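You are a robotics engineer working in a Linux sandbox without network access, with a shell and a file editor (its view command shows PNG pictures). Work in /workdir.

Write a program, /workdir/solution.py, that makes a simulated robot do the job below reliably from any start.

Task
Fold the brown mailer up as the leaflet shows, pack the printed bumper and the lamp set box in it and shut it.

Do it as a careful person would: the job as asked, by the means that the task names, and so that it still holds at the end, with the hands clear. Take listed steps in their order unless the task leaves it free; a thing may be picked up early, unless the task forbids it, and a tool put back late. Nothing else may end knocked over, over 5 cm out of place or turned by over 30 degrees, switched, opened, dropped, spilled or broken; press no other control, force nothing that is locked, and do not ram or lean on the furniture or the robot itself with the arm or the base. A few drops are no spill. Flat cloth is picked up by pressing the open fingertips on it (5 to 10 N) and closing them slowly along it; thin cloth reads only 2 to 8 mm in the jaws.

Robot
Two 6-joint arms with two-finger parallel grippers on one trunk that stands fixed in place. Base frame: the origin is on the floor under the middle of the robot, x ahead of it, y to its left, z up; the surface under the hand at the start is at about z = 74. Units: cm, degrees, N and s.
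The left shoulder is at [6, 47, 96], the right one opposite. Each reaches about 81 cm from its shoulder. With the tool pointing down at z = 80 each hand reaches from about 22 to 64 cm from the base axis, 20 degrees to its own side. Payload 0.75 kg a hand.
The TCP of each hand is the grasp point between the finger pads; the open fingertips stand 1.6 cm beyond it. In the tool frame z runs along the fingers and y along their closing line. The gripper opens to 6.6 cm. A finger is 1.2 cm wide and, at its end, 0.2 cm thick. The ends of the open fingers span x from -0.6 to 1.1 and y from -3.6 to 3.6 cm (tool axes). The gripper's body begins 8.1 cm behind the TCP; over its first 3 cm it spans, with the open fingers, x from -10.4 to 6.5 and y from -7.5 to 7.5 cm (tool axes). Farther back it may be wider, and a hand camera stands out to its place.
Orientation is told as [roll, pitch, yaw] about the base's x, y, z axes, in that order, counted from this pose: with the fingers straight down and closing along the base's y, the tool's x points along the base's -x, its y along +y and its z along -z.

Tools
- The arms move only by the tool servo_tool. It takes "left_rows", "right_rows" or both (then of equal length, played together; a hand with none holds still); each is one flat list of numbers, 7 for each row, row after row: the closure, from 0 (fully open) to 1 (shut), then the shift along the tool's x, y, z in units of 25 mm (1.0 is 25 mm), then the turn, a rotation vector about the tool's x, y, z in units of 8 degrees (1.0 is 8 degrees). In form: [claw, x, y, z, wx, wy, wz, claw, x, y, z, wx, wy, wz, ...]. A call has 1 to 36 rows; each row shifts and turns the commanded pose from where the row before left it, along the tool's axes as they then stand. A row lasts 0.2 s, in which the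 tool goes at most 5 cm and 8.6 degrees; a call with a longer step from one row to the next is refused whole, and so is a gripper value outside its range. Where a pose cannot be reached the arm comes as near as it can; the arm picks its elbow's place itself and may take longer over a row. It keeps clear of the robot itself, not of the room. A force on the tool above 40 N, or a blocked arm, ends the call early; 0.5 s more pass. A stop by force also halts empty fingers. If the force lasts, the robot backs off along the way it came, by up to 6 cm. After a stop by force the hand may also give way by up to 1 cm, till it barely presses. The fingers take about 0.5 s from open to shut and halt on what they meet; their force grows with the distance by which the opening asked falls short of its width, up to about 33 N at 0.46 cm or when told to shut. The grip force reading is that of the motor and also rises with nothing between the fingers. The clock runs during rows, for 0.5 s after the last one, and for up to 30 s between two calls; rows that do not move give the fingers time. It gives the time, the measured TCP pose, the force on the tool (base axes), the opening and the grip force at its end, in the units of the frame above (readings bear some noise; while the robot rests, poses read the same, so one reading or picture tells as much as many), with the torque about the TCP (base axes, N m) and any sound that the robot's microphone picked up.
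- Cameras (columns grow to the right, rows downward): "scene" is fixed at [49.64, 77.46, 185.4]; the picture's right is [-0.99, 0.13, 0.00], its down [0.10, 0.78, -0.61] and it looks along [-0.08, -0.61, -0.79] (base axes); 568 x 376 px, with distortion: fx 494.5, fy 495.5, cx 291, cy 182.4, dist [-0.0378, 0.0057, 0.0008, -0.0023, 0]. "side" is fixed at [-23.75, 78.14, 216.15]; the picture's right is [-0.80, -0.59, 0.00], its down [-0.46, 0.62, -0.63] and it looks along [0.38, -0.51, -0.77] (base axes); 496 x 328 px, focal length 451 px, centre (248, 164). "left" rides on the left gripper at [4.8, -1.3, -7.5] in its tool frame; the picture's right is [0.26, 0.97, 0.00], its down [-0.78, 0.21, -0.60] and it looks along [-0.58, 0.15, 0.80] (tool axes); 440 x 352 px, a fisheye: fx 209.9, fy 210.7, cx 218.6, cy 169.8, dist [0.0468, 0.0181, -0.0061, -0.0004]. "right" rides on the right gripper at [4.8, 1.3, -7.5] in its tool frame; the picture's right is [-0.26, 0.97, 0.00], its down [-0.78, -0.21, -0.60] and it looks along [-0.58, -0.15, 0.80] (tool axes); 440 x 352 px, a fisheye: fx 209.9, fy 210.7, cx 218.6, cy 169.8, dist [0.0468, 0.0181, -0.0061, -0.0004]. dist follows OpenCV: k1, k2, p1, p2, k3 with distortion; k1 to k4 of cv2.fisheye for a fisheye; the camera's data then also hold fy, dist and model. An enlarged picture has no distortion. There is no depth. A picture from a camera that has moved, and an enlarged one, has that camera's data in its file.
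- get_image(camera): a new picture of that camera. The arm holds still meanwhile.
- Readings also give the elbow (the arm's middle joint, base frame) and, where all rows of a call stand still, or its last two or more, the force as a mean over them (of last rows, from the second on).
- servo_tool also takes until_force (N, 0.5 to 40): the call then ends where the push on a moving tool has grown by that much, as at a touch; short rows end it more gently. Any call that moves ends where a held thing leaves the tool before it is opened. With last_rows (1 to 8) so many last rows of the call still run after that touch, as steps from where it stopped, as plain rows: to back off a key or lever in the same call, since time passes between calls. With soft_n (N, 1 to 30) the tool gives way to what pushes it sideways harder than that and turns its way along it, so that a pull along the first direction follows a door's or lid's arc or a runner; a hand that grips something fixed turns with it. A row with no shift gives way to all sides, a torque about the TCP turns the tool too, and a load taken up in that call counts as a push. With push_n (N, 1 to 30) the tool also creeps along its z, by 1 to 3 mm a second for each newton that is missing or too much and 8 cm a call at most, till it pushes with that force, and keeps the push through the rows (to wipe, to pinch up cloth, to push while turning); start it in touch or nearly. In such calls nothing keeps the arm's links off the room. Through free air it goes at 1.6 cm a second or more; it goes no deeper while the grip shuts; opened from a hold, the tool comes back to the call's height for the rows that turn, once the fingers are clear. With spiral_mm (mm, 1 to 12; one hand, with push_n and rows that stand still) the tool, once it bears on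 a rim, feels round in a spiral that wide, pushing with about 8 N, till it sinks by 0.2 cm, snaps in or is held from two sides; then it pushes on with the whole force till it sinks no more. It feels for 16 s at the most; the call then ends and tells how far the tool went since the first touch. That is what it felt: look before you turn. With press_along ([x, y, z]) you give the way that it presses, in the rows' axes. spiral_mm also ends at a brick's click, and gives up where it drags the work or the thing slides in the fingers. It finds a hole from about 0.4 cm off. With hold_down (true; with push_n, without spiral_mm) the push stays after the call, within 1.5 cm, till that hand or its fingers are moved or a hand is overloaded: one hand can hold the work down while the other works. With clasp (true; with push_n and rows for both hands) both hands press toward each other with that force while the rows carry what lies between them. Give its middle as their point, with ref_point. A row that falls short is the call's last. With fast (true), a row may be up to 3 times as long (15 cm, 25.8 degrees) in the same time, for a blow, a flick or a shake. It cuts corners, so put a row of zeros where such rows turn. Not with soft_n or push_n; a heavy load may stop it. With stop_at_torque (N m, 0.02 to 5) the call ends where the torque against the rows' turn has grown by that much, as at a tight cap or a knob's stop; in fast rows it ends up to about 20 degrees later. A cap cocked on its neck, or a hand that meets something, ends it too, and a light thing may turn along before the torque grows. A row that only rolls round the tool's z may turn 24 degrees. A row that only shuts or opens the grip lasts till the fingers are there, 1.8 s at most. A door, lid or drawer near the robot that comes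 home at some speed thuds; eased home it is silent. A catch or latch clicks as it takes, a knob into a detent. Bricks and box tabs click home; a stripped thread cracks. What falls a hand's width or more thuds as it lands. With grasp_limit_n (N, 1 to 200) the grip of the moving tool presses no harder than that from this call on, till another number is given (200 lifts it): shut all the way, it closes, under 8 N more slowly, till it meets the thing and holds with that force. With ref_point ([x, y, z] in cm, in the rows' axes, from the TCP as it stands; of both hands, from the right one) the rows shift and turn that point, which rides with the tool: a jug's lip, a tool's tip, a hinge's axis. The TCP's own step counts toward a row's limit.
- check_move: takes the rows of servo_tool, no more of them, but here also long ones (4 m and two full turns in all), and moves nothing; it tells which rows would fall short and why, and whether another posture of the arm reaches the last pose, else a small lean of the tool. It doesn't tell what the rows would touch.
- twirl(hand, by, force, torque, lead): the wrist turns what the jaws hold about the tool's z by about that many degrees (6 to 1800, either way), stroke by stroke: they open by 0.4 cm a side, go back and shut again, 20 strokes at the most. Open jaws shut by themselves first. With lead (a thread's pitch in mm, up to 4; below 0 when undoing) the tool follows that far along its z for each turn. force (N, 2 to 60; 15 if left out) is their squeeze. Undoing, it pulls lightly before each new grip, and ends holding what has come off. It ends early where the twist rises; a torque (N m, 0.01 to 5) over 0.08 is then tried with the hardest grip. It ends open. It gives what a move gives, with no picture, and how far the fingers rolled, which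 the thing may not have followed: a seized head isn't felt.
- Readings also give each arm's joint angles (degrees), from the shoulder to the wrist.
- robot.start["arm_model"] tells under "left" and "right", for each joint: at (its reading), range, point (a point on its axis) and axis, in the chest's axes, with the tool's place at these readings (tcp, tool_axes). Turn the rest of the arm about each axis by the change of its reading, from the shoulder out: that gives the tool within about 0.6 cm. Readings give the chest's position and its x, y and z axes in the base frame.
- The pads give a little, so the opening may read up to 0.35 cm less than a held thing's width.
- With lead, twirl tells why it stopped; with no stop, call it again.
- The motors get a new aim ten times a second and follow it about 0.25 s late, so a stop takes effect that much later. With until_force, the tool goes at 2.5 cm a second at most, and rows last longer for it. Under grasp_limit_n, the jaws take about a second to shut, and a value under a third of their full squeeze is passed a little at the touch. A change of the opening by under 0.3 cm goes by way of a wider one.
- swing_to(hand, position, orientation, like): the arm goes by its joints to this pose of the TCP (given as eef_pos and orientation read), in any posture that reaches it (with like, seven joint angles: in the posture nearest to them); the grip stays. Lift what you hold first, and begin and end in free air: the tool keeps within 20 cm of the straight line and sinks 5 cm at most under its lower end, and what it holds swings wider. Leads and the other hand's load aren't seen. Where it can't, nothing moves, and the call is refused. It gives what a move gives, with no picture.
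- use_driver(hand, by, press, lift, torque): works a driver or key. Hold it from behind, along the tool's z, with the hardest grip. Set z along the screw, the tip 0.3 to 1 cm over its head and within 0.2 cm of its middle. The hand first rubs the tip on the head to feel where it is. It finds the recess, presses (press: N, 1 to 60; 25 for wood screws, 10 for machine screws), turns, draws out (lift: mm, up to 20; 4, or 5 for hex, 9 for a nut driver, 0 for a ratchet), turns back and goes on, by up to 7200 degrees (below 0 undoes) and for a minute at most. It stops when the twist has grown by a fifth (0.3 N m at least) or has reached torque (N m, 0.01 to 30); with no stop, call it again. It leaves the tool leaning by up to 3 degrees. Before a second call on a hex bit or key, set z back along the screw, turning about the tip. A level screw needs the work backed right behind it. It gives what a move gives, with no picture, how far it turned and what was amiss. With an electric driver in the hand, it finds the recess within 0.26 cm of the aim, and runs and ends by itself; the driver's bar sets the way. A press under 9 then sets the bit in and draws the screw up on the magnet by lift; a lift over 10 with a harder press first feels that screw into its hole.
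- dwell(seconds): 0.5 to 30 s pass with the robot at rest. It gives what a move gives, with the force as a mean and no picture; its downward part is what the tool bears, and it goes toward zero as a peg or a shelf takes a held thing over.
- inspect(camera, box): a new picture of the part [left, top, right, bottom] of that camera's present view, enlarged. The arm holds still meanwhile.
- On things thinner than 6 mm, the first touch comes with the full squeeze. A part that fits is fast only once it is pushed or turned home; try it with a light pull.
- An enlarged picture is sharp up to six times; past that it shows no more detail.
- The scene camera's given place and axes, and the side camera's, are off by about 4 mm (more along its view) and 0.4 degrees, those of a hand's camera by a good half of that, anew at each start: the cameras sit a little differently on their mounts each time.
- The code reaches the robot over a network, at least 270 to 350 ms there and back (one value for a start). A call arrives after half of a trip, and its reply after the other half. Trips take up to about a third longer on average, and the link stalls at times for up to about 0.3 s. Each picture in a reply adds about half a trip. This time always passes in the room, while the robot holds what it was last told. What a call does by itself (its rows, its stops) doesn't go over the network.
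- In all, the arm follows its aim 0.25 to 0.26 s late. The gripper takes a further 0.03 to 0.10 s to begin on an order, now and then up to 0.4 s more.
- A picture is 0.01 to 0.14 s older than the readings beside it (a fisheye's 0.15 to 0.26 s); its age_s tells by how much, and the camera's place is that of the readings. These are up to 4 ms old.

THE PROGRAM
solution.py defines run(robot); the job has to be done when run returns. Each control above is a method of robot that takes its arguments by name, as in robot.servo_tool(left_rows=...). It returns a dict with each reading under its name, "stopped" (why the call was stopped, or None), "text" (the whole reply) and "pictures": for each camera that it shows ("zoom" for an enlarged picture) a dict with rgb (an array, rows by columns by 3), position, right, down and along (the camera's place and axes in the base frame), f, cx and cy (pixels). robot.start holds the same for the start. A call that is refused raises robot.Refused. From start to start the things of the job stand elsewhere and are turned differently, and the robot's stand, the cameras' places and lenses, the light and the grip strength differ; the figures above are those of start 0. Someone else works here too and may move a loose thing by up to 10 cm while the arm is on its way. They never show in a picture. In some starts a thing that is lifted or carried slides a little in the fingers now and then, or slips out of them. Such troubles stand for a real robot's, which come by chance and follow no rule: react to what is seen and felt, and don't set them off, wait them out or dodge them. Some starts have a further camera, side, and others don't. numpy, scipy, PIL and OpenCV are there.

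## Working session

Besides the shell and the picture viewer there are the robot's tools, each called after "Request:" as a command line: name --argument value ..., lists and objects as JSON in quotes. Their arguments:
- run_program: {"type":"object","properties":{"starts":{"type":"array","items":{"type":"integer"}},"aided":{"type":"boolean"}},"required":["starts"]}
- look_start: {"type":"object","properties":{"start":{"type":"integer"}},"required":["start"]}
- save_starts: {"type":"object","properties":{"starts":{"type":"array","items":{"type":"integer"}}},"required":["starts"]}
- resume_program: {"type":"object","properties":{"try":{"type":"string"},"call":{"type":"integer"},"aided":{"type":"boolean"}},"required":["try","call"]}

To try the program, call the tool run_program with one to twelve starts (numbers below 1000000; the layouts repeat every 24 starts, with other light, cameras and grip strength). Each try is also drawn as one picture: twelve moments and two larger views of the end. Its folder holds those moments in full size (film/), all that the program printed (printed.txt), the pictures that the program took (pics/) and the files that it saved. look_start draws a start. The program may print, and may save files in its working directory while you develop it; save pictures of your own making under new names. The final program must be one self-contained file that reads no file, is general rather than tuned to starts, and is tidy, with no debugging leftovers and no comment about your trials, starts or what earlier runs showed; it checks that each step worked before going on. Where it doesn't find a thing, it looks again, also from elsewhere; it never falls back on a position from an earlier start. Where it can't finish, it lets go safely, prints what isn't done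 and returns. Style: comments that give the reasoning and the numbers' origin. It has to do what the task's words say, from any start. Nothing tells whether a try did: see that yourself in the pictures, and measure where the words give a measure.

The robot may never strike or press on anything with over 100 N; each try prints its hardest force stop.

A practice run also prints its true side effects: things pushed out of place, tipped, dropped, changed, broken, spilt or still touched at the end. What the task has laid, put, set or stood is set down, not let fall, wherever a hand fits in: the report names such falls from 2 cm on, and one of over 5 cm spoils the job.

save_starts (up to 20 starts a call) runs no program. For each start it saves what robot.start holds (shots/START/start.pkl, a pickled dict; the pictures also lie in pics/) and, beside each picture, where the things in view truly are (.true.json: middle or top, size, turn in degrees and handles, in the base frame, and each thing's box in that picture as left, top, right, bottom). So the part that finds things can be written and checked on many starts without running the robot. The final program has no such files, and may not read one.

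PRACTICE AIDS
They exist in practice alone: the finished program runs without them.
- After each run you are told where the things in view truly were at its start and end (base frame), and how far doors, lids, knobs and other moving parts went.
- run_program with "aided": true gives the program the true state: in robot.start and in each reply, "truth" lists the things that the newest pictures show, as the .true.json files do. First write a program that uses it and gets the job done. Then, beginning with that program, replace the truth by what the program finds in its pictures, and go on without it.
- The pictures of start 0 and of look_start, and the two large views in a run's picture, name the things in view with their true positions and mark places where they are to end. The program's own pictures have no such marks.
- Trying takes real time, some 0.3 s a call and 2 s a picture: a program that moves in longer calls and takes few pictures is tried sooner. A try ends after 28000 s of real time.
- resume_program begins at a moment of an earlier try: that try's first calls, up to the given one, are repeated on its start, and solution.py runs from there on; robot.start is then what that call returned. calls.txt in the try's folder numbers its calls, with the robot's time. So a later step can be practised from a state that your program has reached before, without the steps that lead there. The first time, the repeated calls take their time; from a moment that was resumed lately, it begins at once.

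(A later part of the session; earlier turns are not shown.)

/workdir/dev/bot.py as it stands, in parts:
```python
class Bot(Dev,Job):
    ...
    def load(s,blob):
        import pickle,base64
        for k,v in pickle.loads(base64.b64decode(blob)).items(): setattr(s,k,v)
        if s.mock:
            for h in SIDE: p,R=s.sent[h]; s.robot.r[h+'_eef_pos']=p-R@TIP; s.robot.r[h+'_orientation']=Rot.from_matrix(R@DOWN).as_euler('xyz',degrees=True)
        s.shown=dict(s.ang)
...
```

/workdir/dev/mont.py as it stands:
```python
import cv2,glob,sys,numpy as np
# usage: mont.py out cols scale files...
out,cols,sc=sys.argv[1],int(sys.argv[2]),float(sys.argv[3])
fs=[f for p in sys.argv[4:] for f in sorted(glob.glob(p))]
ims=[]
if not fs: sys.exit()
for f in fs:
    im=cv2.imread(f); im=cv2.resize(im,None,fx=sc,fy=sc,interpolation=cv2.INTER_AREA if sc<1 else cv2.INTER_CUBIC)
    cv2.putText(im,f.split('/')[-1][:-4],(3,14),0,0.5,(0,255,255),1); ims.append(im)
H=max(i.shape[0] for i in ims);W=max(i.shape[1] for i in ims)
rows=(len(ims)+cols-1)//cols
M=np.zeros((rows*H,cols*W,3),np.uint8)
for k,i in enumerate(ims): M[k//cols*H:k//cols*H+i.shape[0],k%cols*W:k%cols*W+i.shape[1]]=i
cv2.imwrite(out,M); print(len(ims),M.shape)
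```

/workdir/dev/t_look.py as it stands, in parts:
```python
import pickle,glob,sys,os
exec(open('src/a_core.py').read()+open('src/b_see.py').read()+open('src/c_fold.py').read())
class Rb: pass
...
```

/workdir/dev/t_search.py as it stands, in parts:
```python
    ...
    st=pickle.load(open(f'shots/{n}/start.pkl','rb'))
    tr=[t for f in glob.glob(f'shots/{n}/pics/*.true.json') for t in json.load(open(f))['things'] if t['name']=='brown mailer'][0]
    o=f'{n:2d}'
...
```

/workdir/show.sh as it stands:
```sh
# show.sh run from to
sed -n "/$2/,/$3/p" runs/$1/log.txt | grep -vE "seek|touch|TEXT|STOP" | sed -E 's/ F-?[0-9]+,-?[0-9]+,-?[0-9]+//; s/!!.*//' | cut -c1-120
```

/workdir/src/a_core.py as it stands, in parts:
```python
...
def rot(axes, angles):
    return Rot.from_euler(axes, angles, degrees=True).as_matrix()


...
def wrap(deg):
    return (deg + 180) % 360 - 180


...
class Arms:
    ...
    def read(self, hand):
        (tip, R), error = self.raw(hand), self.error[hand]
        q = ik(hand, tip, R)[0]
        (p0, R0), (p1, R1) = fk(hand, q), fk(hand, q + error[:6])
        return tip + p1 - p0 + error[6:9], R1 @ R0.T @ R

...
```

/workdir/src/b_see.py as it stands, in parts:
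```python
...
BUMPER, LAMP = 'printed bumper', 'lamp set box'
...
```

```bash
cd /workdir && sed -n 1,60p runs/067_start4/log.txt | cut -c1-170; grep -h STOP runs/067_start*/log.txt | cut -c1-160
```

```text
   TEXT 1 left joints allow a turn about the tool's z of: [220.0, -120.0]
   TEXT 1 right joints allow a turn about the tool's z of: [120.0, -220.0]
   TEXT 2 taken
8 look l ok q0.73 n128 m0.8,0.3,0.2 r-0.5,-0.8,-4.5 |box -0.1,-0.3 0.2
8 look r ok q0.81 n110 m0.4,0.2,-0.4 r-0.5,-1.9,3.3 |box 0.1,-0.4 1.1
9 spot printed r55 0.35 (array([3.5, 2.1]), -2)
11 spot printed r55 0.66 (array([2., 2.]), 0)
11 spot printed r55 0.85 (array([-0.1,  0. ]), 0)
11 found printed bumper [22.9 27.3] 26 ([23.0, 27.3, 74.8], -154.0)
13 spot printed r14 0.84 (array([-0.9, -0.1]), 0)
15 spot printed r14 0.82 (array([-0.6,  0. ]), 0)
16 touch |l 14.4,22.9,0.1 e0.1,0.3,-0.0 F-2,-5,19 w5.40 |box 0.1,-0.4 1 !! lbig~plat 0.6@6/7
17 touch |l 14.4,22.9,0.1 e0.1,0.3,0.4 F-0,5,35 w5.46 |box 0.1,-0.4 1 !! lbig~plat 0.2@0/1
18 grip |l 14.4,23.1,0.5 e0.1,0.5,-0.0 F-2,-4,-6 w2.30 |box 0.1,-0.4 1
19 up |l 14.3,22.7,4.5 e0.1,0.1,-0.0 F1,3,-12 w2.30 |box 0.1,-0.4 1
19 lifted printed bumper ((2.8, 0, 0), np.float64(0.07274817816153245)) 2.3
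21 park |l 24.7,-3.4,0.9 e0.1,0.2,0.3 F0,-3,18 w2.30 |box 0.1,-0.4 1
24 spot printed r55 0.88 (array([ 0.1, -1. ]), -2)
24 found printed bumper [52.6 23.4] 90 ([52.5, 24.4, 75.1], -88.0)
25 spot lamp se r55 0.88 (array([-0.8,  0.1]), -1)
25 found lamp set box [ 36.9 -29.5] 46 ([37.7, -29.6, 74.9], 47.0)
28 look l ok q0.64 n127 m0.0,-0.1,0.0 r0.2,-0.4,-0.3 |box -0.1,-0.2 0.9
28 look r ok q0.81 n113 m0.1,0.1,-0.0 r0.1,-0.0,0.1 |box -0.0,-0.2 1.0
29 dpress |l 8.3,4.7,0.4 e-0.2,0.2,0.4 F3,5,24 w0.01 |r -9.6,-4.7,-0.1 e-0.2,-0.1,-0.1 F-7,0,9 w0.02 |box -0.1,-0.5 1
30 dpress |l 8.3,4.7,0.4 e-0.2,0.2,0.5 F4,5,26 w0.01 |r -9.4,-4.7,-0.1 e-0.0,-0.2,0.5 F-6,1,15 w0.02 |box -0.1,-0.5 1
31 dragged |l 2.0,0.6,0.4 e1.0,-0.5,0.5 F14,18,21 w0.01 |r -16.5,-8.1,-0.0 e0.4,-0.1,0.5 F14,-5,-4 w0.02 |box -6.1,-4.3 -0
32 dragged |l 0.7,1.1,0.4 e0.7,-0.8,0.5 F-1,-19,4 w0.01 |r -17.0,-8.3,-0.0 e0.3,-0.2,0.5 F10,-2,-3 w0.02 |box -6.9,-4.3 2
35 look l ok q0.84 n82 m-0.5,-0.5,-0.1 r-0.5,-0.3,-1.5 |box -0.0,-0.1 0.8
35 look r ok q0.74 n72 m-0.3,0.0,-0.1 r0.4,-0.1,-0.7 |box -0.1,0.1 0.5
36 dpress |l 7.6,9.0,0.3 e-0.1,0.3,0.3 F3,6,22 w0.01 |r -5.1,-6.8,-0.1 e-0.1,0.0,-0.1 F0,-0,8 w0.02 |box -0.2,-0.1 1
37 dpress |l 7.6,9.0,0.3 e-0.1,0.3,0.5 F6,8,26 w0.01 |r -5.1,-6.8,-0.1 e-0.1,-0.0,0.5 F-11,4,15 w0.02 |box -0.2,-0.1 1
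38 dragged |l 10.7,3.8,0.4 e-1.7,0.5,0.6 F-2,24,19 w0.01 |r -7.3,2.7,-0.1 e0.3,-0.5,0.5 F16,-6,-3 w0.02 |box -0.6,0.2 -29
39 dragged |l 11.4,3.4,0.4 e-1.8,0.4,0.6 F-1,20,17 w0.01 |r -6.7,3.4,-0.1 e0.1,-0.4,0.5 F-18,1,13 w0.02 |box -0.1,0.2 -31
42 look l BAD q0.17 n91 m-0.5,2.1,0.3 r-0.5,0.1,-0.7 |box 2.2,-2.5 20.3
42 look r ok q0.80 n77 m-1.1,-1.0,0.1 r-0.5,-0.5,-0.6 |box -0.1,-0.2 0.9
43 dpress |l 3.5,10.7,0.3 e-0.3,0.3,0.3 F0,9,24 w0.01 |r -2.0,-8.7,-0.1 e-0.1,0.1,-0.1 F6,2,6 w0.02 |box -0.1,-0.4 1
44 dpress |l 3.5,10.6,0.3 e-0.3,0.3,0.5 F-1,17,25 w0.01 |r -2.0,-8.7,-0.1 e-0.1,0.1,0.5 F-18,-3,15 w0.02 |box -0.1,-0.4 1
45 dragged |l 6.4,10.0,0.4 e-1.6,-0.5,0.6 F-12,15,16 w0.01 |r -6.8,-2.7,-0.1 e0.4,-0.2,0.5 F17,4,-4 w0.02 |box -0.1,0.3 -12
46 dragged |l 7.2,10.1,0.4 e-1.6,-0.6,0.6 F-13,15,16 w0.01 |r -6.8,-1.8,-0.1 e0.2,-0.3,0.5 F-18,-9,10 w0.02 |box 0.2,0.7 -14
49 look l BAD q0.07 n95 m-4.9,-2.8,-0.5 r0.5,0.1,4.1 |box 2.6,-1.6 19.9
49 look r ok q0.86 n79 m-0.8,-1.1,0.1 r-0.5,-0.3,-0.1 |box 0.0,-0.3 1.1
50 dpress |l 2.0,10.2,0.3 e-0.4,0.3,0.3 F-3,11,24 w0.01 |r -0.8,-9.9,-0.1 e-0.1,0.0,-0.1 F3,1,6 w0.02 |box 0.1,-0.4 1
51 dpress |l 2.0,10.2,0.3 e-0.4,0.3,0.5 F-5,15,24 w0.01 |r -0.8,-9.9,-0.1 e-0.0,-0.0,0.5 F-7,-3,13 w0.02 |box 0.1,-0.4 1
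52 dragged |l 2.5,10.1,0.3 e-1.0,-0.7,0.5 F-13,10,15 w0.01 |r -5.0,-7.1,-0.0 e0.6,-0.1,0.5 F16,7,-2 w0.02 |box -0.3,-0.2 -3
53 dragged |l 2.9,10.5,0.3 e-1.0,-0.8,0.5 F0,-15,9 w0.01 |r -5.3,-6.4,-0.1 e0.6,-0.2,0.5 F-10,-10,12 w0.02 |box -0.1,0.3 -5
56 look l ok q0.78 n98 m-0.2,-0.1,-0.1 r-0.4,-0.2,-0.1 |box -0.1,0.1 0.4
56 look r ok q0.83 n86 m0.2,-0.1,0.1 r-0.5,-0.2,0.3 |box 0.0,0.0 0.6
57 dpress |l 1.5,9.6,0.3 e-0.3,0.1,0.3 F1,1,21 w0.01 |r -0.2,-10.5,-0.0 e-0.1,-0.2,-0.0 F-2,-1,8 w0.02 |box 0.1,-0.3 2
58 dpress |l 1.5,9.6,0.2 e-0.3,0.1,0.5 F0,1,23 w0.01 |r -0.2,-10.5,-0.1 e-0.1,-0.2,0.5 F-11,-6,15 w0.02 |box 0.1,-0.3 2
59 dragged |l 1.6,10.0,0.3 e-0.3,-0.4,0.5 F8,-18,1 w0.01 |r -3.6,-8.7,-0.0 e0.4,-0.0,0.5 F15,9,-4 w0.02 |box -0.4,0.2 -2
60 dragged |l 1.6,10.1,0.3 e-0.2,-0.5,0.5 F8,-18,2 w0.01 |r -3.9,-8.5,-0.0 e0.5,-0.0,0.5 F11,6,-3 w0.02 |box -0.5,0.3 -3
63 look l ok q0.76 n95 m-0.1,-0.1,-0.1 r0.2,-0.2,0.1 |box -0.2,0.0 0.8
63 look r ok q0.79 n83 m0.2,-0.2,0.0 r0.4,0.4,0.1 |box -0.1,-0.0 0.9
64 dpress |l 1.1,9.6,0.2 e-0.4,0.2,0.2 F-4,7,20 w0.01 |r 0.2,-10.7,-0.0 e-0.0,-0.1,-0.0 F2,2,8 w0.02 |box -0.0,-0.2 1
65 dpress |l 1.1,9.6,0.2 e-0.4,0.2,0.5 F-6,11,25 w0.01 |r 0.3,-10.7,-0.1 e-0.0,-0.1,0.5 F-11,-10,15 w0.02 |box -0.0,-0.2 1
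66 dragged |l 1.1,9.6,0.2 e-0.2,-0.2,0.5 F9,-15,1 w0.01 |r -1.8,-10.0,0.0 e0.5,-0.1,0.5 F14,9,-3 w0.02 |box -0.2,-0.2 -0
67 dragged |l 1.1,9.6,0.2 e-0.1,-0.3,0.5 F10,-16,3 w0.01 |r -2.4,-9.8,-0.0 e0.5,-0.0,0.5 F14,9,-3 w0.02 |box -0.2,-0.1 -0
70 look l ok q0.75 n97 m0.1,0.4,0.0 r-0.1,-0.3,-6.7 |box 0.0,0.1 1.2
70 look r ok q0.76 n84 m-0.1,-0.1,0.0 r-0.3,-0.4,-0.3 |box -0.1,0.1 1.1
71 dpress |l 2.1,9.5,0.2 e-0.3,0.3,0.2 F-7,9,21 w0.01 |r 1.4,-10.9,-0.0 e-0.0,-0.1,-0.0 F2,1,7 w0.02 |box 0.0,-0.0 1
   STOP 180 stopped in row 1 (right hand): the force on the tool changed by as much as was asked; the commanded pose now lies on the row's line, as far along as
   STOP 245 stopped in row 3 (right hand): the held thing left the tool; the commanded pose is now the measured one []
   STOP 247 stopped in row 3 (right hand): the held thing left the tool; the commanded pose is now the measured one []
   STOP 257 stopped in row 1 (left hand): the force on the tool changed by as much as was asked; the commanded pose now lies on the row's line, as far along as 
   STOP 291 stopped in row 2 (left hand): the held thing left the tool; the commanded pose is now the measured one []
   STOP 297 stopped in row 3 (left hand): the held thing left the tool; the commanded pose is now the measured one []
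   STOP 301 stopped in row 3 (left hand): the held thing left the tool; the commanded pose is now the measured one []
   STOP 322 stopped in row 1 (right hand): the force on the tool changed by as much as was asked; the commanded pose now lies on the row's line, as far along as
   STOP 359 stopped in row 1 (left hand): the force on the tool changed by as much as was asked; the commanded pose now lies on the row's line, as far along as 
   STOP 455 stopped in row 1 (right hand): the force on the tool changed by as much as was asked; the commanded pose now lies on the row's line, as far along as
   STOP 14 stopped in row 1 (left hand): the force on the tool passed its limit at 48 N (the readings are from after the stop); the commanded pose is now the me
   STOP 86 stopped in row 5 (left hand): the force on the tool passed its limit at 40 N (the readings are from after the stop); the commanded pose is now the me
   STOP 165 stopped in row 1 (right hand): the force on the tool changed by as much as was asked; the commanded pose now lies on the row's line, as far along as
   STOP 233 stopped in row 3 (right hand): the held thing left the tool; the commanded pose is now the measured one []
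   STOP 242 stopped in row 1 (left hand): the force on the tool changed by as much as was asked; the commanded pose now lies on the row's line, as far along as 
   STOP 278 stopped in row 2 (left hand): the held thing left the tool; the commanded pose is now the measured one []
   STOP 283 stopped in row 2 (left hand): the held thing left the tool; the commanded pose is now the measured one []
   STOP 287 stopped in row 3 (left hand): the held thing left the tool; the commanded pose is now the measured one []
   STOP 308 stopped in row 1 (right hand): the force on the tool changed by as much as was asked; the commanded pose now lies on the row's line, as far along as
   STOP 345 stopped in row 1 (left hand): the force on the tool changed by as much as was asked; the commanded pose now lies on the row's line, as far along as 
   STOP 423 stopped in row 1 (right hand): the force on the tool changed by as much as was asked; the commanded pose now lies on the row's line, as far along as
   STOP 157 stopped in row 1 (right hand): the force on the tool changed by as much as was asked; the commanded pose now lies on the row's line, as far along as
   STOP 217 stopped in row 2 (right hand): the held thing left the tool; the commanded pose is now the measured one []
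   STOP 223 stopped in row 3 (right hand): the held thing left the tool; the commanded pose is now the measured one []
   STOP 234 stopped in row 1 (left hand): the force on the tool changed by as much as was asked; the commanded pose now lies on the row's line, as far along as 
   STOP 269 stopped in row 2 (left hand): the held thing left the tool; the commanded pose is now the measured one []
   STOP 274 stopped in row 2 (left hand): the held thing left the tool; the commanded pose is now the measured one []
   STOP 298 stopped in row 1 (right hand): the force on the tool changed by as much as was asked; the commanded pose now lies on the row's line, as far along as
   STOP 335 stopped in row 1 (left hand): the force on the tool changed by as much as was asked; the commanded pose now lies on the row's line, as far along as 
   STOP 411 stopped in row 1 (right hand): the force on the tool changed by as much as was asked; the commanded pose now lies on the row's line, as far along as
   STOP 13 stopped in row 1 (left hand): the force on the tool passed its limit at 47 N (the readings are from after the stop); the commanded pose is now the me
   STOP 150 stopped in row 1 (right hand): the force on the tool changed by as much as was asked; the commanded pose now lies on the row's line, as far along as
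   STOP 218 stopped in row 3 (right hand): the held thing left the tool; the commanded pose is now the measured one []
   STOP 227 stopped in row 1 (left hand): the force on the tool changed by as much as was asked; the commanded pose now lies on the row's line, as far along as 
   STOP 262 stopped in row 2 (left hand): the held thing left the tool; the commanded pose is now the measured one []
   STOP 267 stopped in row 3 (left hand): the held thing left the tool; the commanded pose is now the measured one []
   STOP 271 stopped in row 3 (left hand): the held thing left the tool; the commanded pose is now the measured one []
   STOP 292 stopped in row 1 (right hand): the force on the tool changed by as much as was asked; the commanded pose now lies on the row's line, as far along as
   STOP 329 stopped in row 1 (left hand): the force on the tool changed by as much as was asked; the commanded pose now lies on the row's line, as far along as 
   STOP 450 stopped in row 1 (right hand): the force on the tool changed by as much as was asked; the commanded pose now lies on the row's line, as far along as
   STOP 165 stopped in row 1 (right hand): the force on the tool changed by as much as was asked; the commanded pose now lies on the row's line, as far along as
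   STOP 231 stopped in row 3 (right hand): the held thing left the tool; the commanded pose is now the measured one []
   STOP 233 stopped in row 3 (right hand): the held thing left the tool; the commanded pose is now the measured one []
   STOP 242 stopped in row 1 (left hand): the force on the tool changed by as much as was asked; the commanded pose now lies on the row's line, as far along as 
   STOP 277 stopped in row 2 (left hand): the held thing left the tool; the commanded pose is now the measured one []
   STOP 282 stopped in row 3 (left hand): the held thing left the tool; the commanded pose is now the measured one []
   STOP 286 stopped in row 3 (left hand): the held thing left the tool; the commanded pose is now the measured one []
   STOP 307 stopped in row 1 (right hand): the force on the tool changed by as much as was asked; the commanded pose now lies on the row's line, as far along as
   STOP 344 stopped in row 1 (left hand): the force on the tool changed by as much as was asked; the commanded pose now lies on the row's line, as far along as 
   STOP 428 stopped in row 1 (right hand): the force on the tool changed by as much as was asked; the commanded pose now lies on the row's line, as far along as
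   STOP 111 stopped in row 2 (left hand): the force on the tool passed its limit at 40 N (the readings are from after the stop); the commanded pose is now the m
   STOP 198 stopped in row 1 (right hand): the force on the tool changed by as much as was asked; the commanded pose now lies on the row's line, as far along as
   STOP 263 stopped in row 3 (right hand): the held thing left the tool; the commanded pose is now the measured one []
   STOP 265 stopped in row 3 (right hand): the held thing left the tool; the commanded pose is now the measured one []
   STOP 267 stopped in row 3 (right hand): the held thing left the tool; the commanded pose is now the measured one []
   STOP 276 stopped in row 1 (left hand): the force on the tool changed by as much as was asked; the commanded pose now lies on the row's line, as far along as 
   STOP 316 stopped in row 3 (left hand): the held thing left the tool; the commanded pose is now the measured one []
   STOP 320 stopped in row 3 (left hand): the held thing left the tool; the commanded pose is now the measured one []
   STOP 341 stopped in row 1 (right hand): the force on the tool changed by as much as was asked; the commanded pose now lies on the row's line, as far along as
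   STOP 378 stopped in row 1 (left hand): the force on the tool changed by as much as was asked; the commanded pose now lies on the row's line, as far along as 
   STOP 414 stopped in row 1 (left hand): the force on the tool passed its limit at 48 N (the readings are from after the stop); the commanded pose is now the m
   STOP 458 stopped in row 1 (right hand): the force on the tool changed by as much as was asked; the commanded pose now lies on the row's line, as far along as
   STOP 109 stopped in row 5 (left hand): the force on the tool passed its limit at 40 N (the readings are from after the stop); the commanded pose is now the m
```

```bash
cd /workdir && ls runs/067_start4 | head -80; ls runs/067_start4/film; sed -n 60,135p runs/067_start4/log.txt | sed -E 's/ F-?[0-9]+,-?[0-9]+,-?[0-9]+//g' | grep -vE "seek|touch|dpress"| cut -c1-170
```

```text
calls.txt
film
film.png
l008l.jpg
l008r.jpg
l028l.jpg
l028r.jpg
l035l.jpg
l035r.jpg
l042l.jpg
l042r.jpg
l049l.jpg
l049r.jpg
l056l.jpg
l056r.jpg
l063l.jpg
l063r.jpg
l070l.jpg
l070r.jpg
l077l.jpg
l077r.jpg
l080l.jpg
l080r.jpg
l083l.jpg
l083r.jpg
l086l.jpg
l086r.jpg
l089l.jpg
l089r.jpg
l092l.jpg
l092r.jpg
l095l.jpg
l095r.jpg
l098l.jpg
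l098r.jpg
l101l.jpg
l101r.jpg
l106l.jpg
l115l.jpg
l127l.jpg
l142l.jpg
l142r.jpg
l149l.jpg
l149r.jpg
l153l.jpg
l166l.jpg
l181l.jpg
l181r.jpg
l189l.jpg
l199l.jpg
l208l.jpg
l217l.jpg
log.txt
look008l.pkl
look008r.pkl
look028l.pkl
look028r.pkl
look035l.pkl
look035r.pkl
look042l.pkl
look042r.pkl
look049l.pkl
look049r.pkl
look056l.pkl
look056r.pkl
look063l.pkl
look063r.pkl
look070l.pkl
look070r.pkl
look077l.pkl
look077r.pkl
look080l.pkl
look080r.pkl
look083l.pkl
look083r.pkl
look086l.pkl
look086r.pkl
look089l.pkl
look089r.pkl
look092l.pkl
00_0s.png
01_14s.png
02_39s.png
03_59s.png
04_85s.png
05_110s.png
06_141s.png
07_181s.png
08_227s.png
09_270s.png
10_341s.png
11_419s.png
73 dragged |l 2.1,9.5,0.2 e-0.2,0.0,0.5 w0.01 |r -0.2,-10.3,-0.0 e0.5,-0.0,0.5 w0.02 |box -0.1,-0.0 0
74 dragged |l 2.1,9.5,0.2 e-0.2,-0.1,0.5 w0.01 |r -0.7,-10.1,0.0 e0.5,-0.0,0.5 w0.02 |box -0.1,-0.0 0
77 look l ok q0.79 n92 m-0.0,0.2,-0.0 r-0.3,-0.1,-5.3 |box 0.0,-0.0 1.2
77 look r ok q0.71 n84 m-0.0,0.0,0.1 r-0.3,-0.1,-0.2 |box -0.0,-0.0 1.2
80 look l ok q0.77 n122 m-0.0,-0.2,-0.3 r-0.3,-0.8,-0.1 |box -0.0,-0.1 1.4
80 look r ok q0.75 n118 m-0.2,0.1,-0.1 r0.3,-0.5,-0.0 |box -0.1,-0.0 1.2
83 look l ok q0.77 n100 m-0.1,-0.0,-0.1 r-0.9,-0.3,-0.3 |box -0.0,0.0 0.7
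83 look r ok q0.69 n90 m0.1,0.0,0.0 r-0.0,-0.2,-0.2 |box -0.0,0.0 0.7
86 look l ok q0.74 n102 m-0.0,0.1,0.0 r-0.2,-0.3,-0.2 |box -0.0,0.0 0.7
86 look r ok q0.77 n97 m-0.0,0.0,-0.1 r0.6,0.3,0.0 |box -0.1,0.0 0.5
89 look l ok q0.62 n54 m0.1,0.1,0.1 r-0.6,-0.4,-0.3 |box -0.1,0.1 0.5
89 look r ok q0.70 n55 m-0.3,-0.2,0.1 r0.3,0.2,0.1 |box -0.2,0.1 0.5
92 look l ok q0.74 n145 m0.0,-0.0,0.1 r-0.3,-0.0,0.2 |box -0.2,0.1 0.5
92 look r ok q0.79 n139 m-0.1,0.2,0.1 r0.2,-0.2,0.0 |box -0.2,0.1 0.4
95 look l ok q0.82 n92 m-0.3,0.1,-0.1 r0.2,0.2,-0.0 |box -0.2,0.1 0.4
95 look r ok q0.81 n94 m-0.1,-0.0,0.1 r-0.3,0.1,-0.4 |box -0.2,0.1 0.4
98 look l ok q0.60 n116 m-0.1,0.1,0.0 r-0.3,0.1,0.4 |box -0.3,0.1 0.4
98 look r ok q0.72 n108 m-0.1,-0.0,0.0 r0.2,0.1,-0.1 |box -0.3,0.1 0.4
101 look l ok q0.71 n87 m0.1,-0.1,0.1 r-0.3,0.1,0.0 |box -0.2,0.1 0.4
101 look r ok q0.82 n89 m0.0,0.1,0.1 r0.2,-0.1,-0.2 |box -0.2,0.1 0.4
   STATE Lt1 (array([36.9,  0.6, 74.2]), 6.0, 0)
MARK prepare 102
   clock 160.2
106 look l ok q0.81 n110 m-0.2,-0.4,-0.2 r-0.5,-0.5,0.2 |box -0.2,0.1 0.7
   STOP 109 stopped in row 5 (left hand): the force on the tool passed its limit at 40 N (the readings are from after the stop); the commanded pose is now the measured on
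   TEXT 109 stops so far: 1, the hardest at 40 N
   edge dy None
110 pinch |l -7.4,9.1,2.2 e0.1,0.3,-0.1 w0.00 |box -0.2,0.2 1
115 look l ok q0.84 n99 m-0.2,-0.4,0.0 r-0.1,-0.1,0.3 |box -0.1,0.2 -0.0
120 lift |l -7.8,7.7,3.9 e0.1,0.6,-0.2 w6.60 |box -0.1,0.3 1 Lfe61
121 off |l -7.6,10.6,0.5 e-0.1,0.3,-0.2 w6.60 |box -0.1,0.3 1 Lfe28
122 under |l -7.5,7.7,2.4 e0.0,0.5,-0.3 w6.60 |box -0.1,0.3 1 Lfe56
   edge dy 0.23
123 pinch |l -7.3,9.1,2.1 e0.2,0.0,-0.1 w0.18 |box -0.1,0.4 1 Lfe81
127 look l ok q0.90 n60 m-0.1,-0.5,0.1 r-0.3,0.0,-0.6 |box -0.3,0.1 0.5
128 first |l -4.3,8.9,3.1 e0.1,-0.0,-0.0 w0.19 |box -0.1,0.3 1 F61 Lfe83
129 loose |l -6.4,8.9,2.5 e-0.3,0.6,-0.7 w1.17 |box -0.1,0.3 1 F27 Lfe75
130 again |l -6.0,8.8,3.2 e0.1,-0.1,0.1 w0.18 |box -0.1,0.3 1 t2 F23 Lfe82
131 over |l -5.0,10.5,3.1 e0.2,-0.3,0.6 w0.19 |box -0.1,0.4 1 t3 F88 Lfe-1 Rbe2 Ro2 Rw2
132 over |l -4.4,10.3,2.4 e-0.1,-0.1,0.1 w0.19 |box -0.1,0.5 1 t1 F139 Lfe-38 Rfe-4 Ro1
133 over |l -4.3,10.3,2.4 e-0.0,-0.0,0.0 w0.18 |box -0.1,0.5 1 t1 Rfe-6
134 over |l -4.3,10.3,2.4 e-0.0,-0.0,0.0 w0.18 |box -0.1,0.5 1 t1
135 over |l -4.3,10.3,2.4 e-0.0,-0.0,0.0 w0.18 |box -0.1,0.5 1
137 back |l -5.2,10.8,2.5 e-0.1,-0.1,0.0 w0.18 |box -0.3,0.5 2 F88 Lfe5 Rfe-1 Ri3 Ro-6 Rt2
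138 free |l -5.0,15.5,7.8 e-0.1,0.0,0.1 w2.50 |box -0.3,0.6 2 F82 Ri0 Ro-0 Rt-0
142 look l ok q0.78 n96 m0.4,-0.5,-0.3 r-0.1,-0.4,-0.7 |box -0.2,-0.1 0.8
142 look r ok q0.79 n86 m-0.2,0.3,-0.0 r-0.1,-0.2,-0.5 |box -0.3,0.1 0.6
   STATE B-1 F82 Lfe5 Rbe1 Rfe-1 Rw1 (array([37.1,  2.3, 74.2]), 7.0, 0)
145 dragged |l 1.4,7.3,0.2 e0.6,0.3,0.5 w0.01 |r -2.1,-12.5,0.2 e0.5,0.1,0.5 w0.00 |box -1.0,-0.9 -5
146 dragged |l 1.0,7.1,0.2 e0.9,0.1,0.5 w0.01 |r -2.6,-12.7,0.2 e0.6,0.1,0.5 w0.00 |box -1.3,-1.1 -5
149 look l ok q0.73 n80 m0.0,0.1,-0.1 r-0.2,0.2,-1.3 |box -0.2,0.2 0.4
149 look r ok q0.76 n74 m0.0,-0.2,0.0 r0.3,0.4,-0.0 |box -0.2,0.1 0.4
153 look l ok q0.79 n78 m-0.6,-0.7,0.0 r0.6,-0.5,0.8 |box -0.3,-0.1 1.1
159 lift |l 7.7,8.9,3.0 e0.5,1.9,-1.1 w6.61 |box -0.1,-0.0 0 Lbe35
160 off |l 7.4,10.6,0.3 e-0.1,0.5,-0.3 w6.61 |box -0.1,-0.0 0 Lbe13
161 under |l 7.6,7.6,2.3 e0.1,0.7,-0.5 w6.61 |box -0.0,0.1 0 Lbe53
   edge dy 0.01
162 pinch |l 7.5,8.7,2.0 e0.0,-0.1,-0.2 w0.17 |box 0.1,0.1 -1 Lbe81
166 look l ok q0.77 n52 m-0.8,-0.5,0.1 r0.6,-0.5,1.2 |box -0.3,-0.2 1.2
167 first |l 4.2,9.2,2.7 e-0.2,0.1,-0.4 w0.18 |box -0.5,0.0 2 B58 Lbe71 Lfe3 !! lcam~Lfe 0.1@12/14
```

View /workdir/runs/067_start4/film.png

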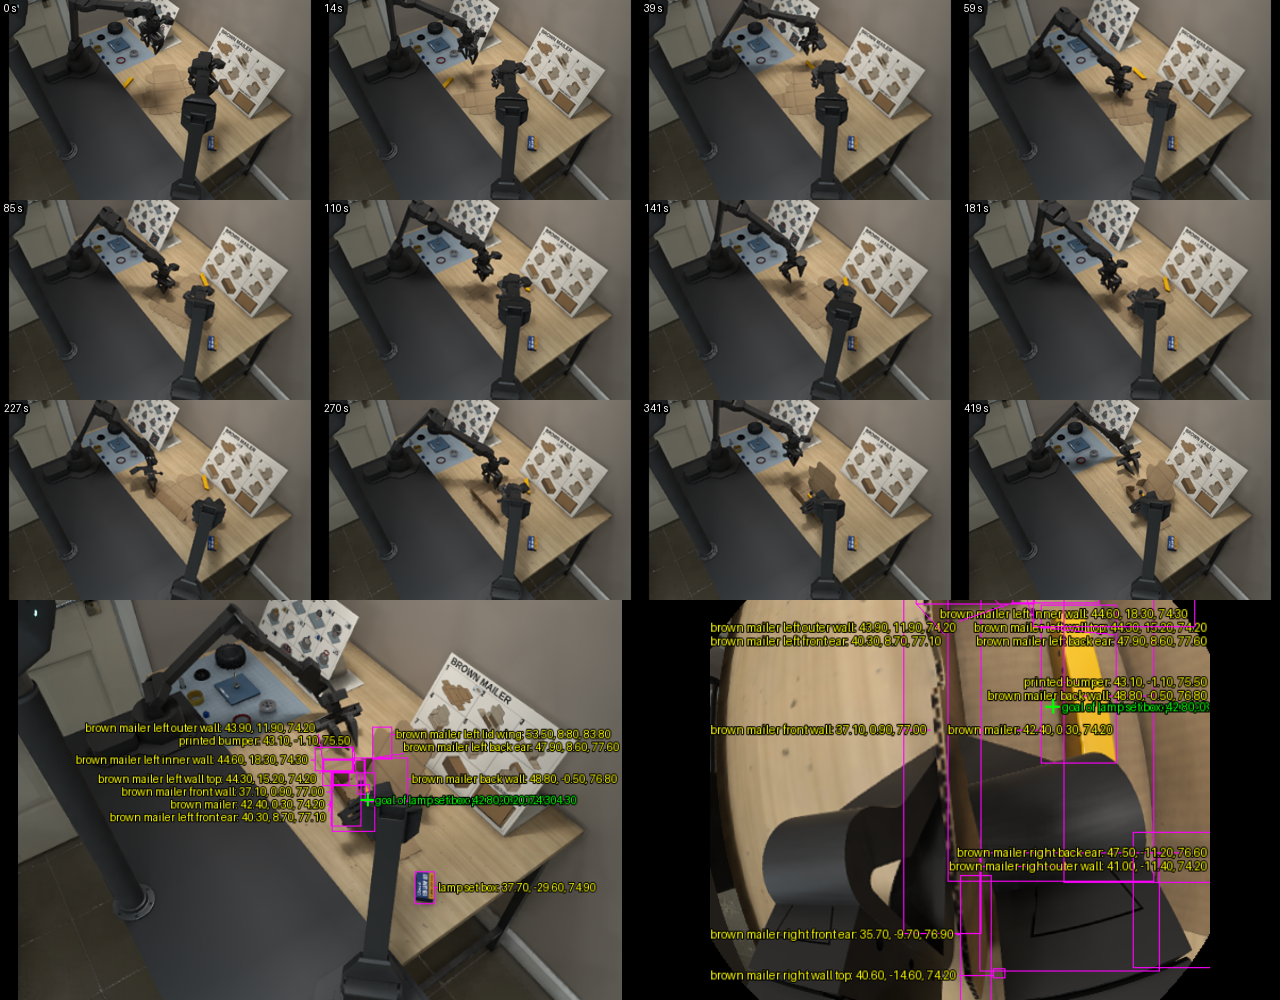

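```bash
cd /workdir && cat > dev/t_lay.py <<'E'
import json,glob,numpy as np,cv2
exec(open('src/a_core.py').read()); exec(open('src/b_see.py').read())
half=[(-10.9,0),(-10.9,8.5),(-10.62,10.75),(-9.07,13.15),(-5.25,13.15),(-4.54,20.85),(4.54,20.85),(5.25,13.15),(9.07,13.15),(10.62,10.75),(11,8),(15.4,12.5),(18.5,12.5),(20.1,7.8),(23.7,7.15),(26,4.85)]
out=np.array(half+[(x,-y) for x,y in half[::-1]])
tiles=[]
for n in range(24):
    T={}
    for f in glob.glob(f'shots/{n}/**/*.true.json',recursive=True):
        d=json.load(open(f)); d=d['things'] if isinstance(d,dict) else d
        for t in d: T[t['name']]=t
    m=T['brown mailer']; o=np.array(m['centre'][:2]); a=wrap(m['yaw']+90)
    im=np.full((300,420,3),255,np.uint8); px=lambda p:np.round(np.c_[210-3.3*p[:,1],300-3.3*p[:,0]]).astype(np.int32)
    piv=o+rot('Z',a)[:2,:2]@[4,0]; x=np.clip(piv[0]-5.5,36,40); tp=np.array([x+4,1])
    for t in np.linspace(0,1,25): cv2.fillPoly(im,[px((out-[4,0])@rot('Z',a*(1-t))[:2,:2].T+piv+(tp-piv)*t)],(220,220,220))
    cv2.polylines(im,[px((out-[4,0])@rot('Z',a)[:2,:2].T+piv)],True,(0,80,160),2); cv2.polylines(im,[px(out-[4,0]+tp)],True,(0,160,0),1)
    for k,t in T.items():
        if k.startswith('brown mailer'): continue
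        c=np.array(t['centre'][:2]) if 'centre' in t else np.array(t['top'][:2]); s=np.array(t.get('size',[2,2])[:2])
        r=np.array([[1,1],[1,-1],[-1,-1],[-1,1]])*s/2@rot('Z',t.get('yaw',0))[:2,:2].T+c
        col={BUMPER:(0,200,255),LAMP:(255,0,0)}.get(k)
        (cv2.fillPoly(im,[px(r)],col) if col else cv2.polylines(im,[px(r)],True,(90,90,90),1))
    for s in(1,-1): cv2.circle(im,tuple(px(np.array([[53,23*s]]))[0].tolist()),5,(0,0,255),1)
    cv2.putText(im,f'{n} {a:.0f}',(5,290),0,.7,(0,0,0),2); cv2.rectangle(im,(0,0),(419,299),(0,0,0),1); tiles.append(im)
cv2.imwrite('/tmp/lay.png',np.vstack([np.hstack(tiles[i:i+4]) for i in range(0,24,4)]))
E
python3 dev/t_lay.py
```

```text
(no output)
```

View /tmp/lay.png

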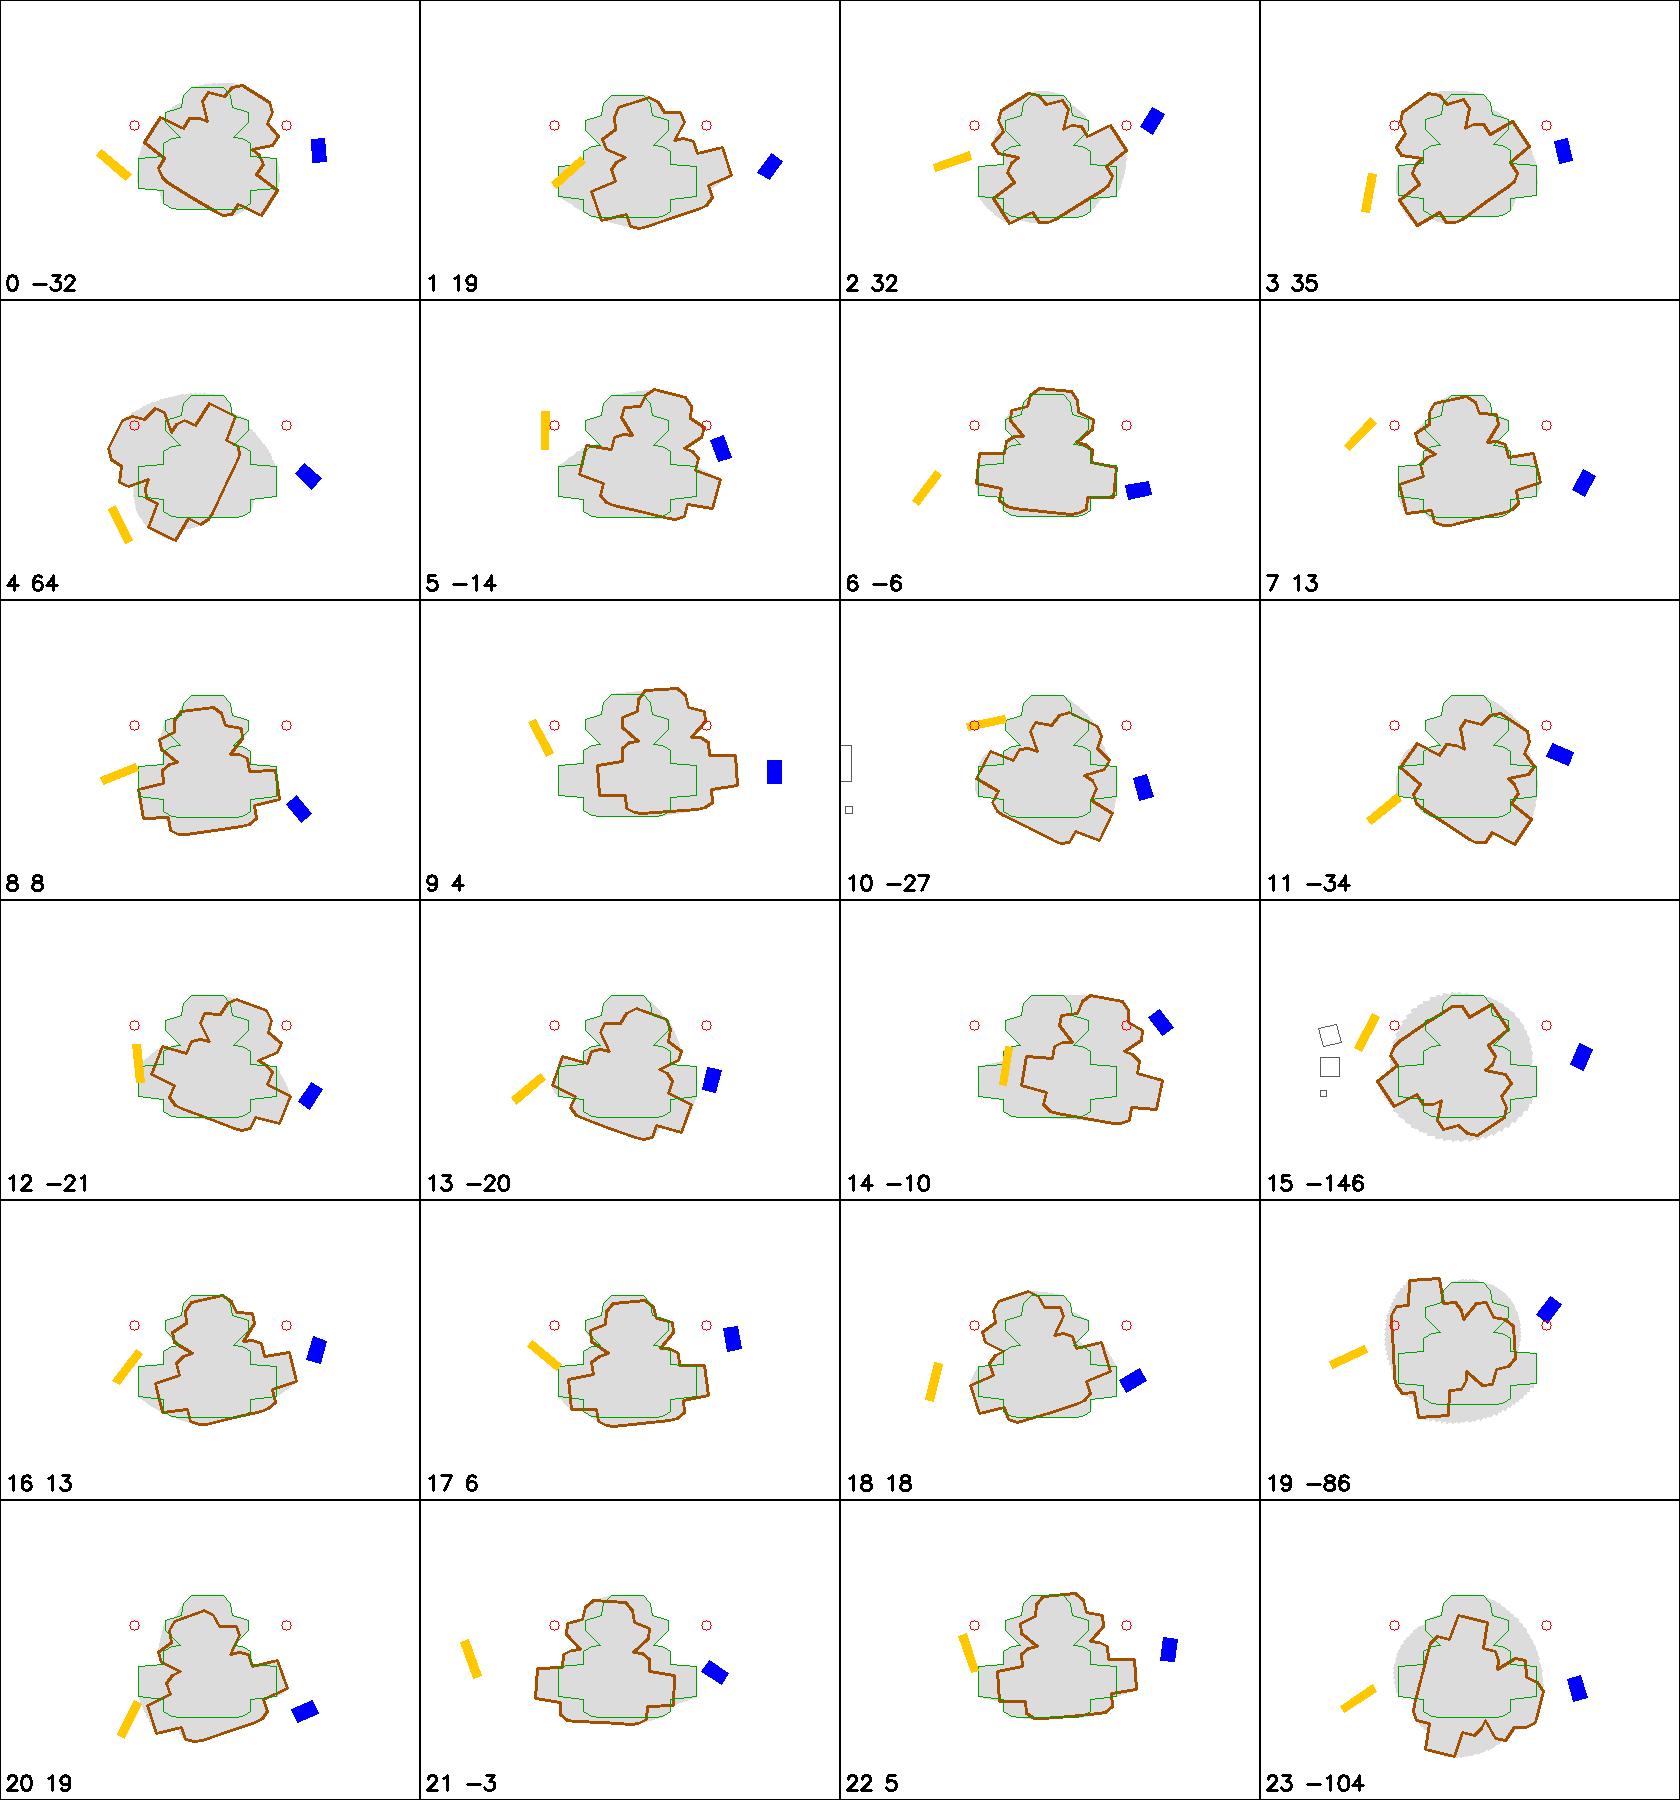

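```bash
cd /workdir && ls runs/067_start{10,12,14,20,21,23}/s4*.jpg runs/066_start*/s[34]*.jpg; grep -h "STATE" runs/066_start*/log.txt | grep tuck | tail -12 | cut -c1-150; python3 dev/mont.py /tmp/m.png 4 1 $(ls runs/067_start10/s4*.jpg | tail -4) $(ls runs/067_start21/s4*.jpg | tail -4) $(ls runs/066_start*/s[34]*.jpg | tail -4)
```

```text
runs/066_start15/s400.jpg
runs/066_start15/s413.jpg
runs/066_start15/s421.jpg
runs/066_start15/s423.jpg
runs/066_start15/s435.jpg
runs/066_start15/s472.jpg
runs/066_start15/s474.jpg
runs/066_start15/s476.jpg
runs/066_start3/s359.jpg
runs/066_start3/s371.jpg
runs/066_start3/s379.jpg
runs/066_start3/s391.jpg
runs/066_start3/s428.jpg
runs/066_start3/s430.jpg
runs/066_start3/s432.jpg
runs/066_start78/s354.jpg
runs/066_start78/s356.jpg
runs/066_start78/s369.jpg
runs/066_start78/s377.jpg
runs/066_start78/s379.jpg
runs/066_start78/s391.jpg
runs/066_start78/s428.jpg
runs/066_start78/s430.jpg
runs/066_start78/s432.jpg
runs/066_start9/s352.jpg
runs/066_start9/s365.jpg
runs/066_start9/s371.jpg
runs/066_start9/s382.jpg
runs/066_start9/s419.jpg
runs/066_start9/s421.jpg
runs/066_start9/s423.jpg
runs/067_start10/s409.jpg
runs/067_start10/s420.jpg
runs/067_start10/s446.jpg
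runs/067_start10/s460.jpg
runs/067_start10/s462.jpg
runs/067_start10/s464.jpg
runs/067_start12/s414.jpg
runs/067_start12/s428.jpg
runs/067_start12/s430.jpg
runs/067_start12/s432.jpg
runs/067_start14/s402.jpg
runs/067_start14/s416.jpg
runs/067_start14/s418.jpg
runs/067_start14/s420.jpg
runs/067_start20/s404.jpg
runs/067_start20/s415.jpg
runs/067_start20/s441.jpg
runs/067_start20/s455.jpg
runs/067_start20/s457.jpg
runs/067_start20/s459.jpg
runs/067_start21/s419.jpg
runs/067_start21/s433.jpg
runs/067_start21/s435.jpg
runs/067_start21/s437.jpg
runs/067_start23/s401.jpg
runs/067_start23/s409.jpg
runs/067_start23/s411.jpg
runs/067_start23/s423.jpg
runs/067_start23/s449.jpg
runs/067_start23/s463.jpg
runs/067_start23/s465.jpg
runs/067_start23/s467.jpg
   STATE B84 F91 Lbe90 Lfe90 Li96 Lo90 Lt83 Lw90 Rbe90 Rfe90 Ri96 Ro90 Rt83 Rw100 lid57 tuck28 (array([37.5, -1.2, 74.1]), 0.0, 0)
   STATE B84 F91 Lbe90 Lfe90 Li96 Lo90 Lt83 Lw90 Rbe90 Rfe90 Ri96 Ro90 Rt83 Rw100 lid57 tuck28 (array([37.5, -1.2, 74.1]), 0.0, 0)
   STATE B82 F91 Lbe90 Lfe90 Li95 Lo90 Lt84 Lw92 Rbe90 Rfe90 Ri96 Ro90 Rt83 Rw100 lid-27 tuck50 (array([37.6, -1.1, 74.1]), 1.0, 0)
   STATE B83 F91 Lbe90 Lfe90 Li95 Lo90 Lt84 Lw92 Rbe90 Rfe90 Ri96 Ro90 Rt83 Rw100 lid-27 tuck50 (array([37.6, -1.1, 74.1]), 1.0, 0)
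   STATE B83 F91 Lbe90 Lfe90 Li95 Lo90 Lt84 Lw92 Rbe90 Rfe90 Ri96 Ro90 Rt83 Rw100 lid-27 tuck50 (array([37.3, -1.1, 74.1]), 2.0, 0)
   STATE B83 F91 Lbe90 Lfe90 Li95 Lo90 Lt84 Lw92 Rbe90 Rfe90 Ri96 Ro90 Rt83 Rw100 lid58 tuck22 (array([37.9, -0.6, 74.1]), 0.0, 0)
   STATE B83 F91 Lbe90 Lfe90 Li95 Lo90 Lt84 Lw92 Rbe90 Rfe90 Ri96 Ro90 Rt83 Rw100 lid58 tuck22 (array([37.9, -0.6, 74.1]), 0.0, 0)
   STATE B83 F91 Lbe90 Lfe90 Li94 Lo90 Lt85 Lw93 Rbe90 Rfe90 Ri94 Ro90 Rt85 Rw100 lid-28 tuck50 (array([37.6, -1.3, 74.2]), 2.0, 0)
   STATE B83 F91 Lbe90 Lfe90 Li94 Lo90 Lt85 Lw93 Rbe90 Rfe90 Ri94 Ro90 Rt85 Rw100 lid-28 tuck50 (array([37.7, -1.3, 74.1]), 1.0, 0)
   STATE B83 F91 Lbe90 Lfe90 Li94 Lo90 Lt85 Lw93 Rbe90 Rfe90 Ri94 Ro90 Rt85 Rw100 lid-28 tuck50 (array([37.8, -1.2, 74.1]), 1.0, 0)
   STATE B83 F91 Lbe90 Lfe90 Li94 Lo90 Lt85 Lw93 Rbe90 Rfe90 Ri94 Ro90 Rt85 Rw100 lid58 tuck22 (array([38.6, -0.8, 74.1]), 0.0, 0)
   STATE B83 F91 Lbe90 Lfe90 Li94 Lo90 Lt85 Lw93 Rbe90 Rfe90 Ri94 Ro90 Rt85 Rw100 lid58 tuck22 (array([38.6, -0.8, 74.1]), 0.0, 0)
12 (1056, 1760, 3)
```

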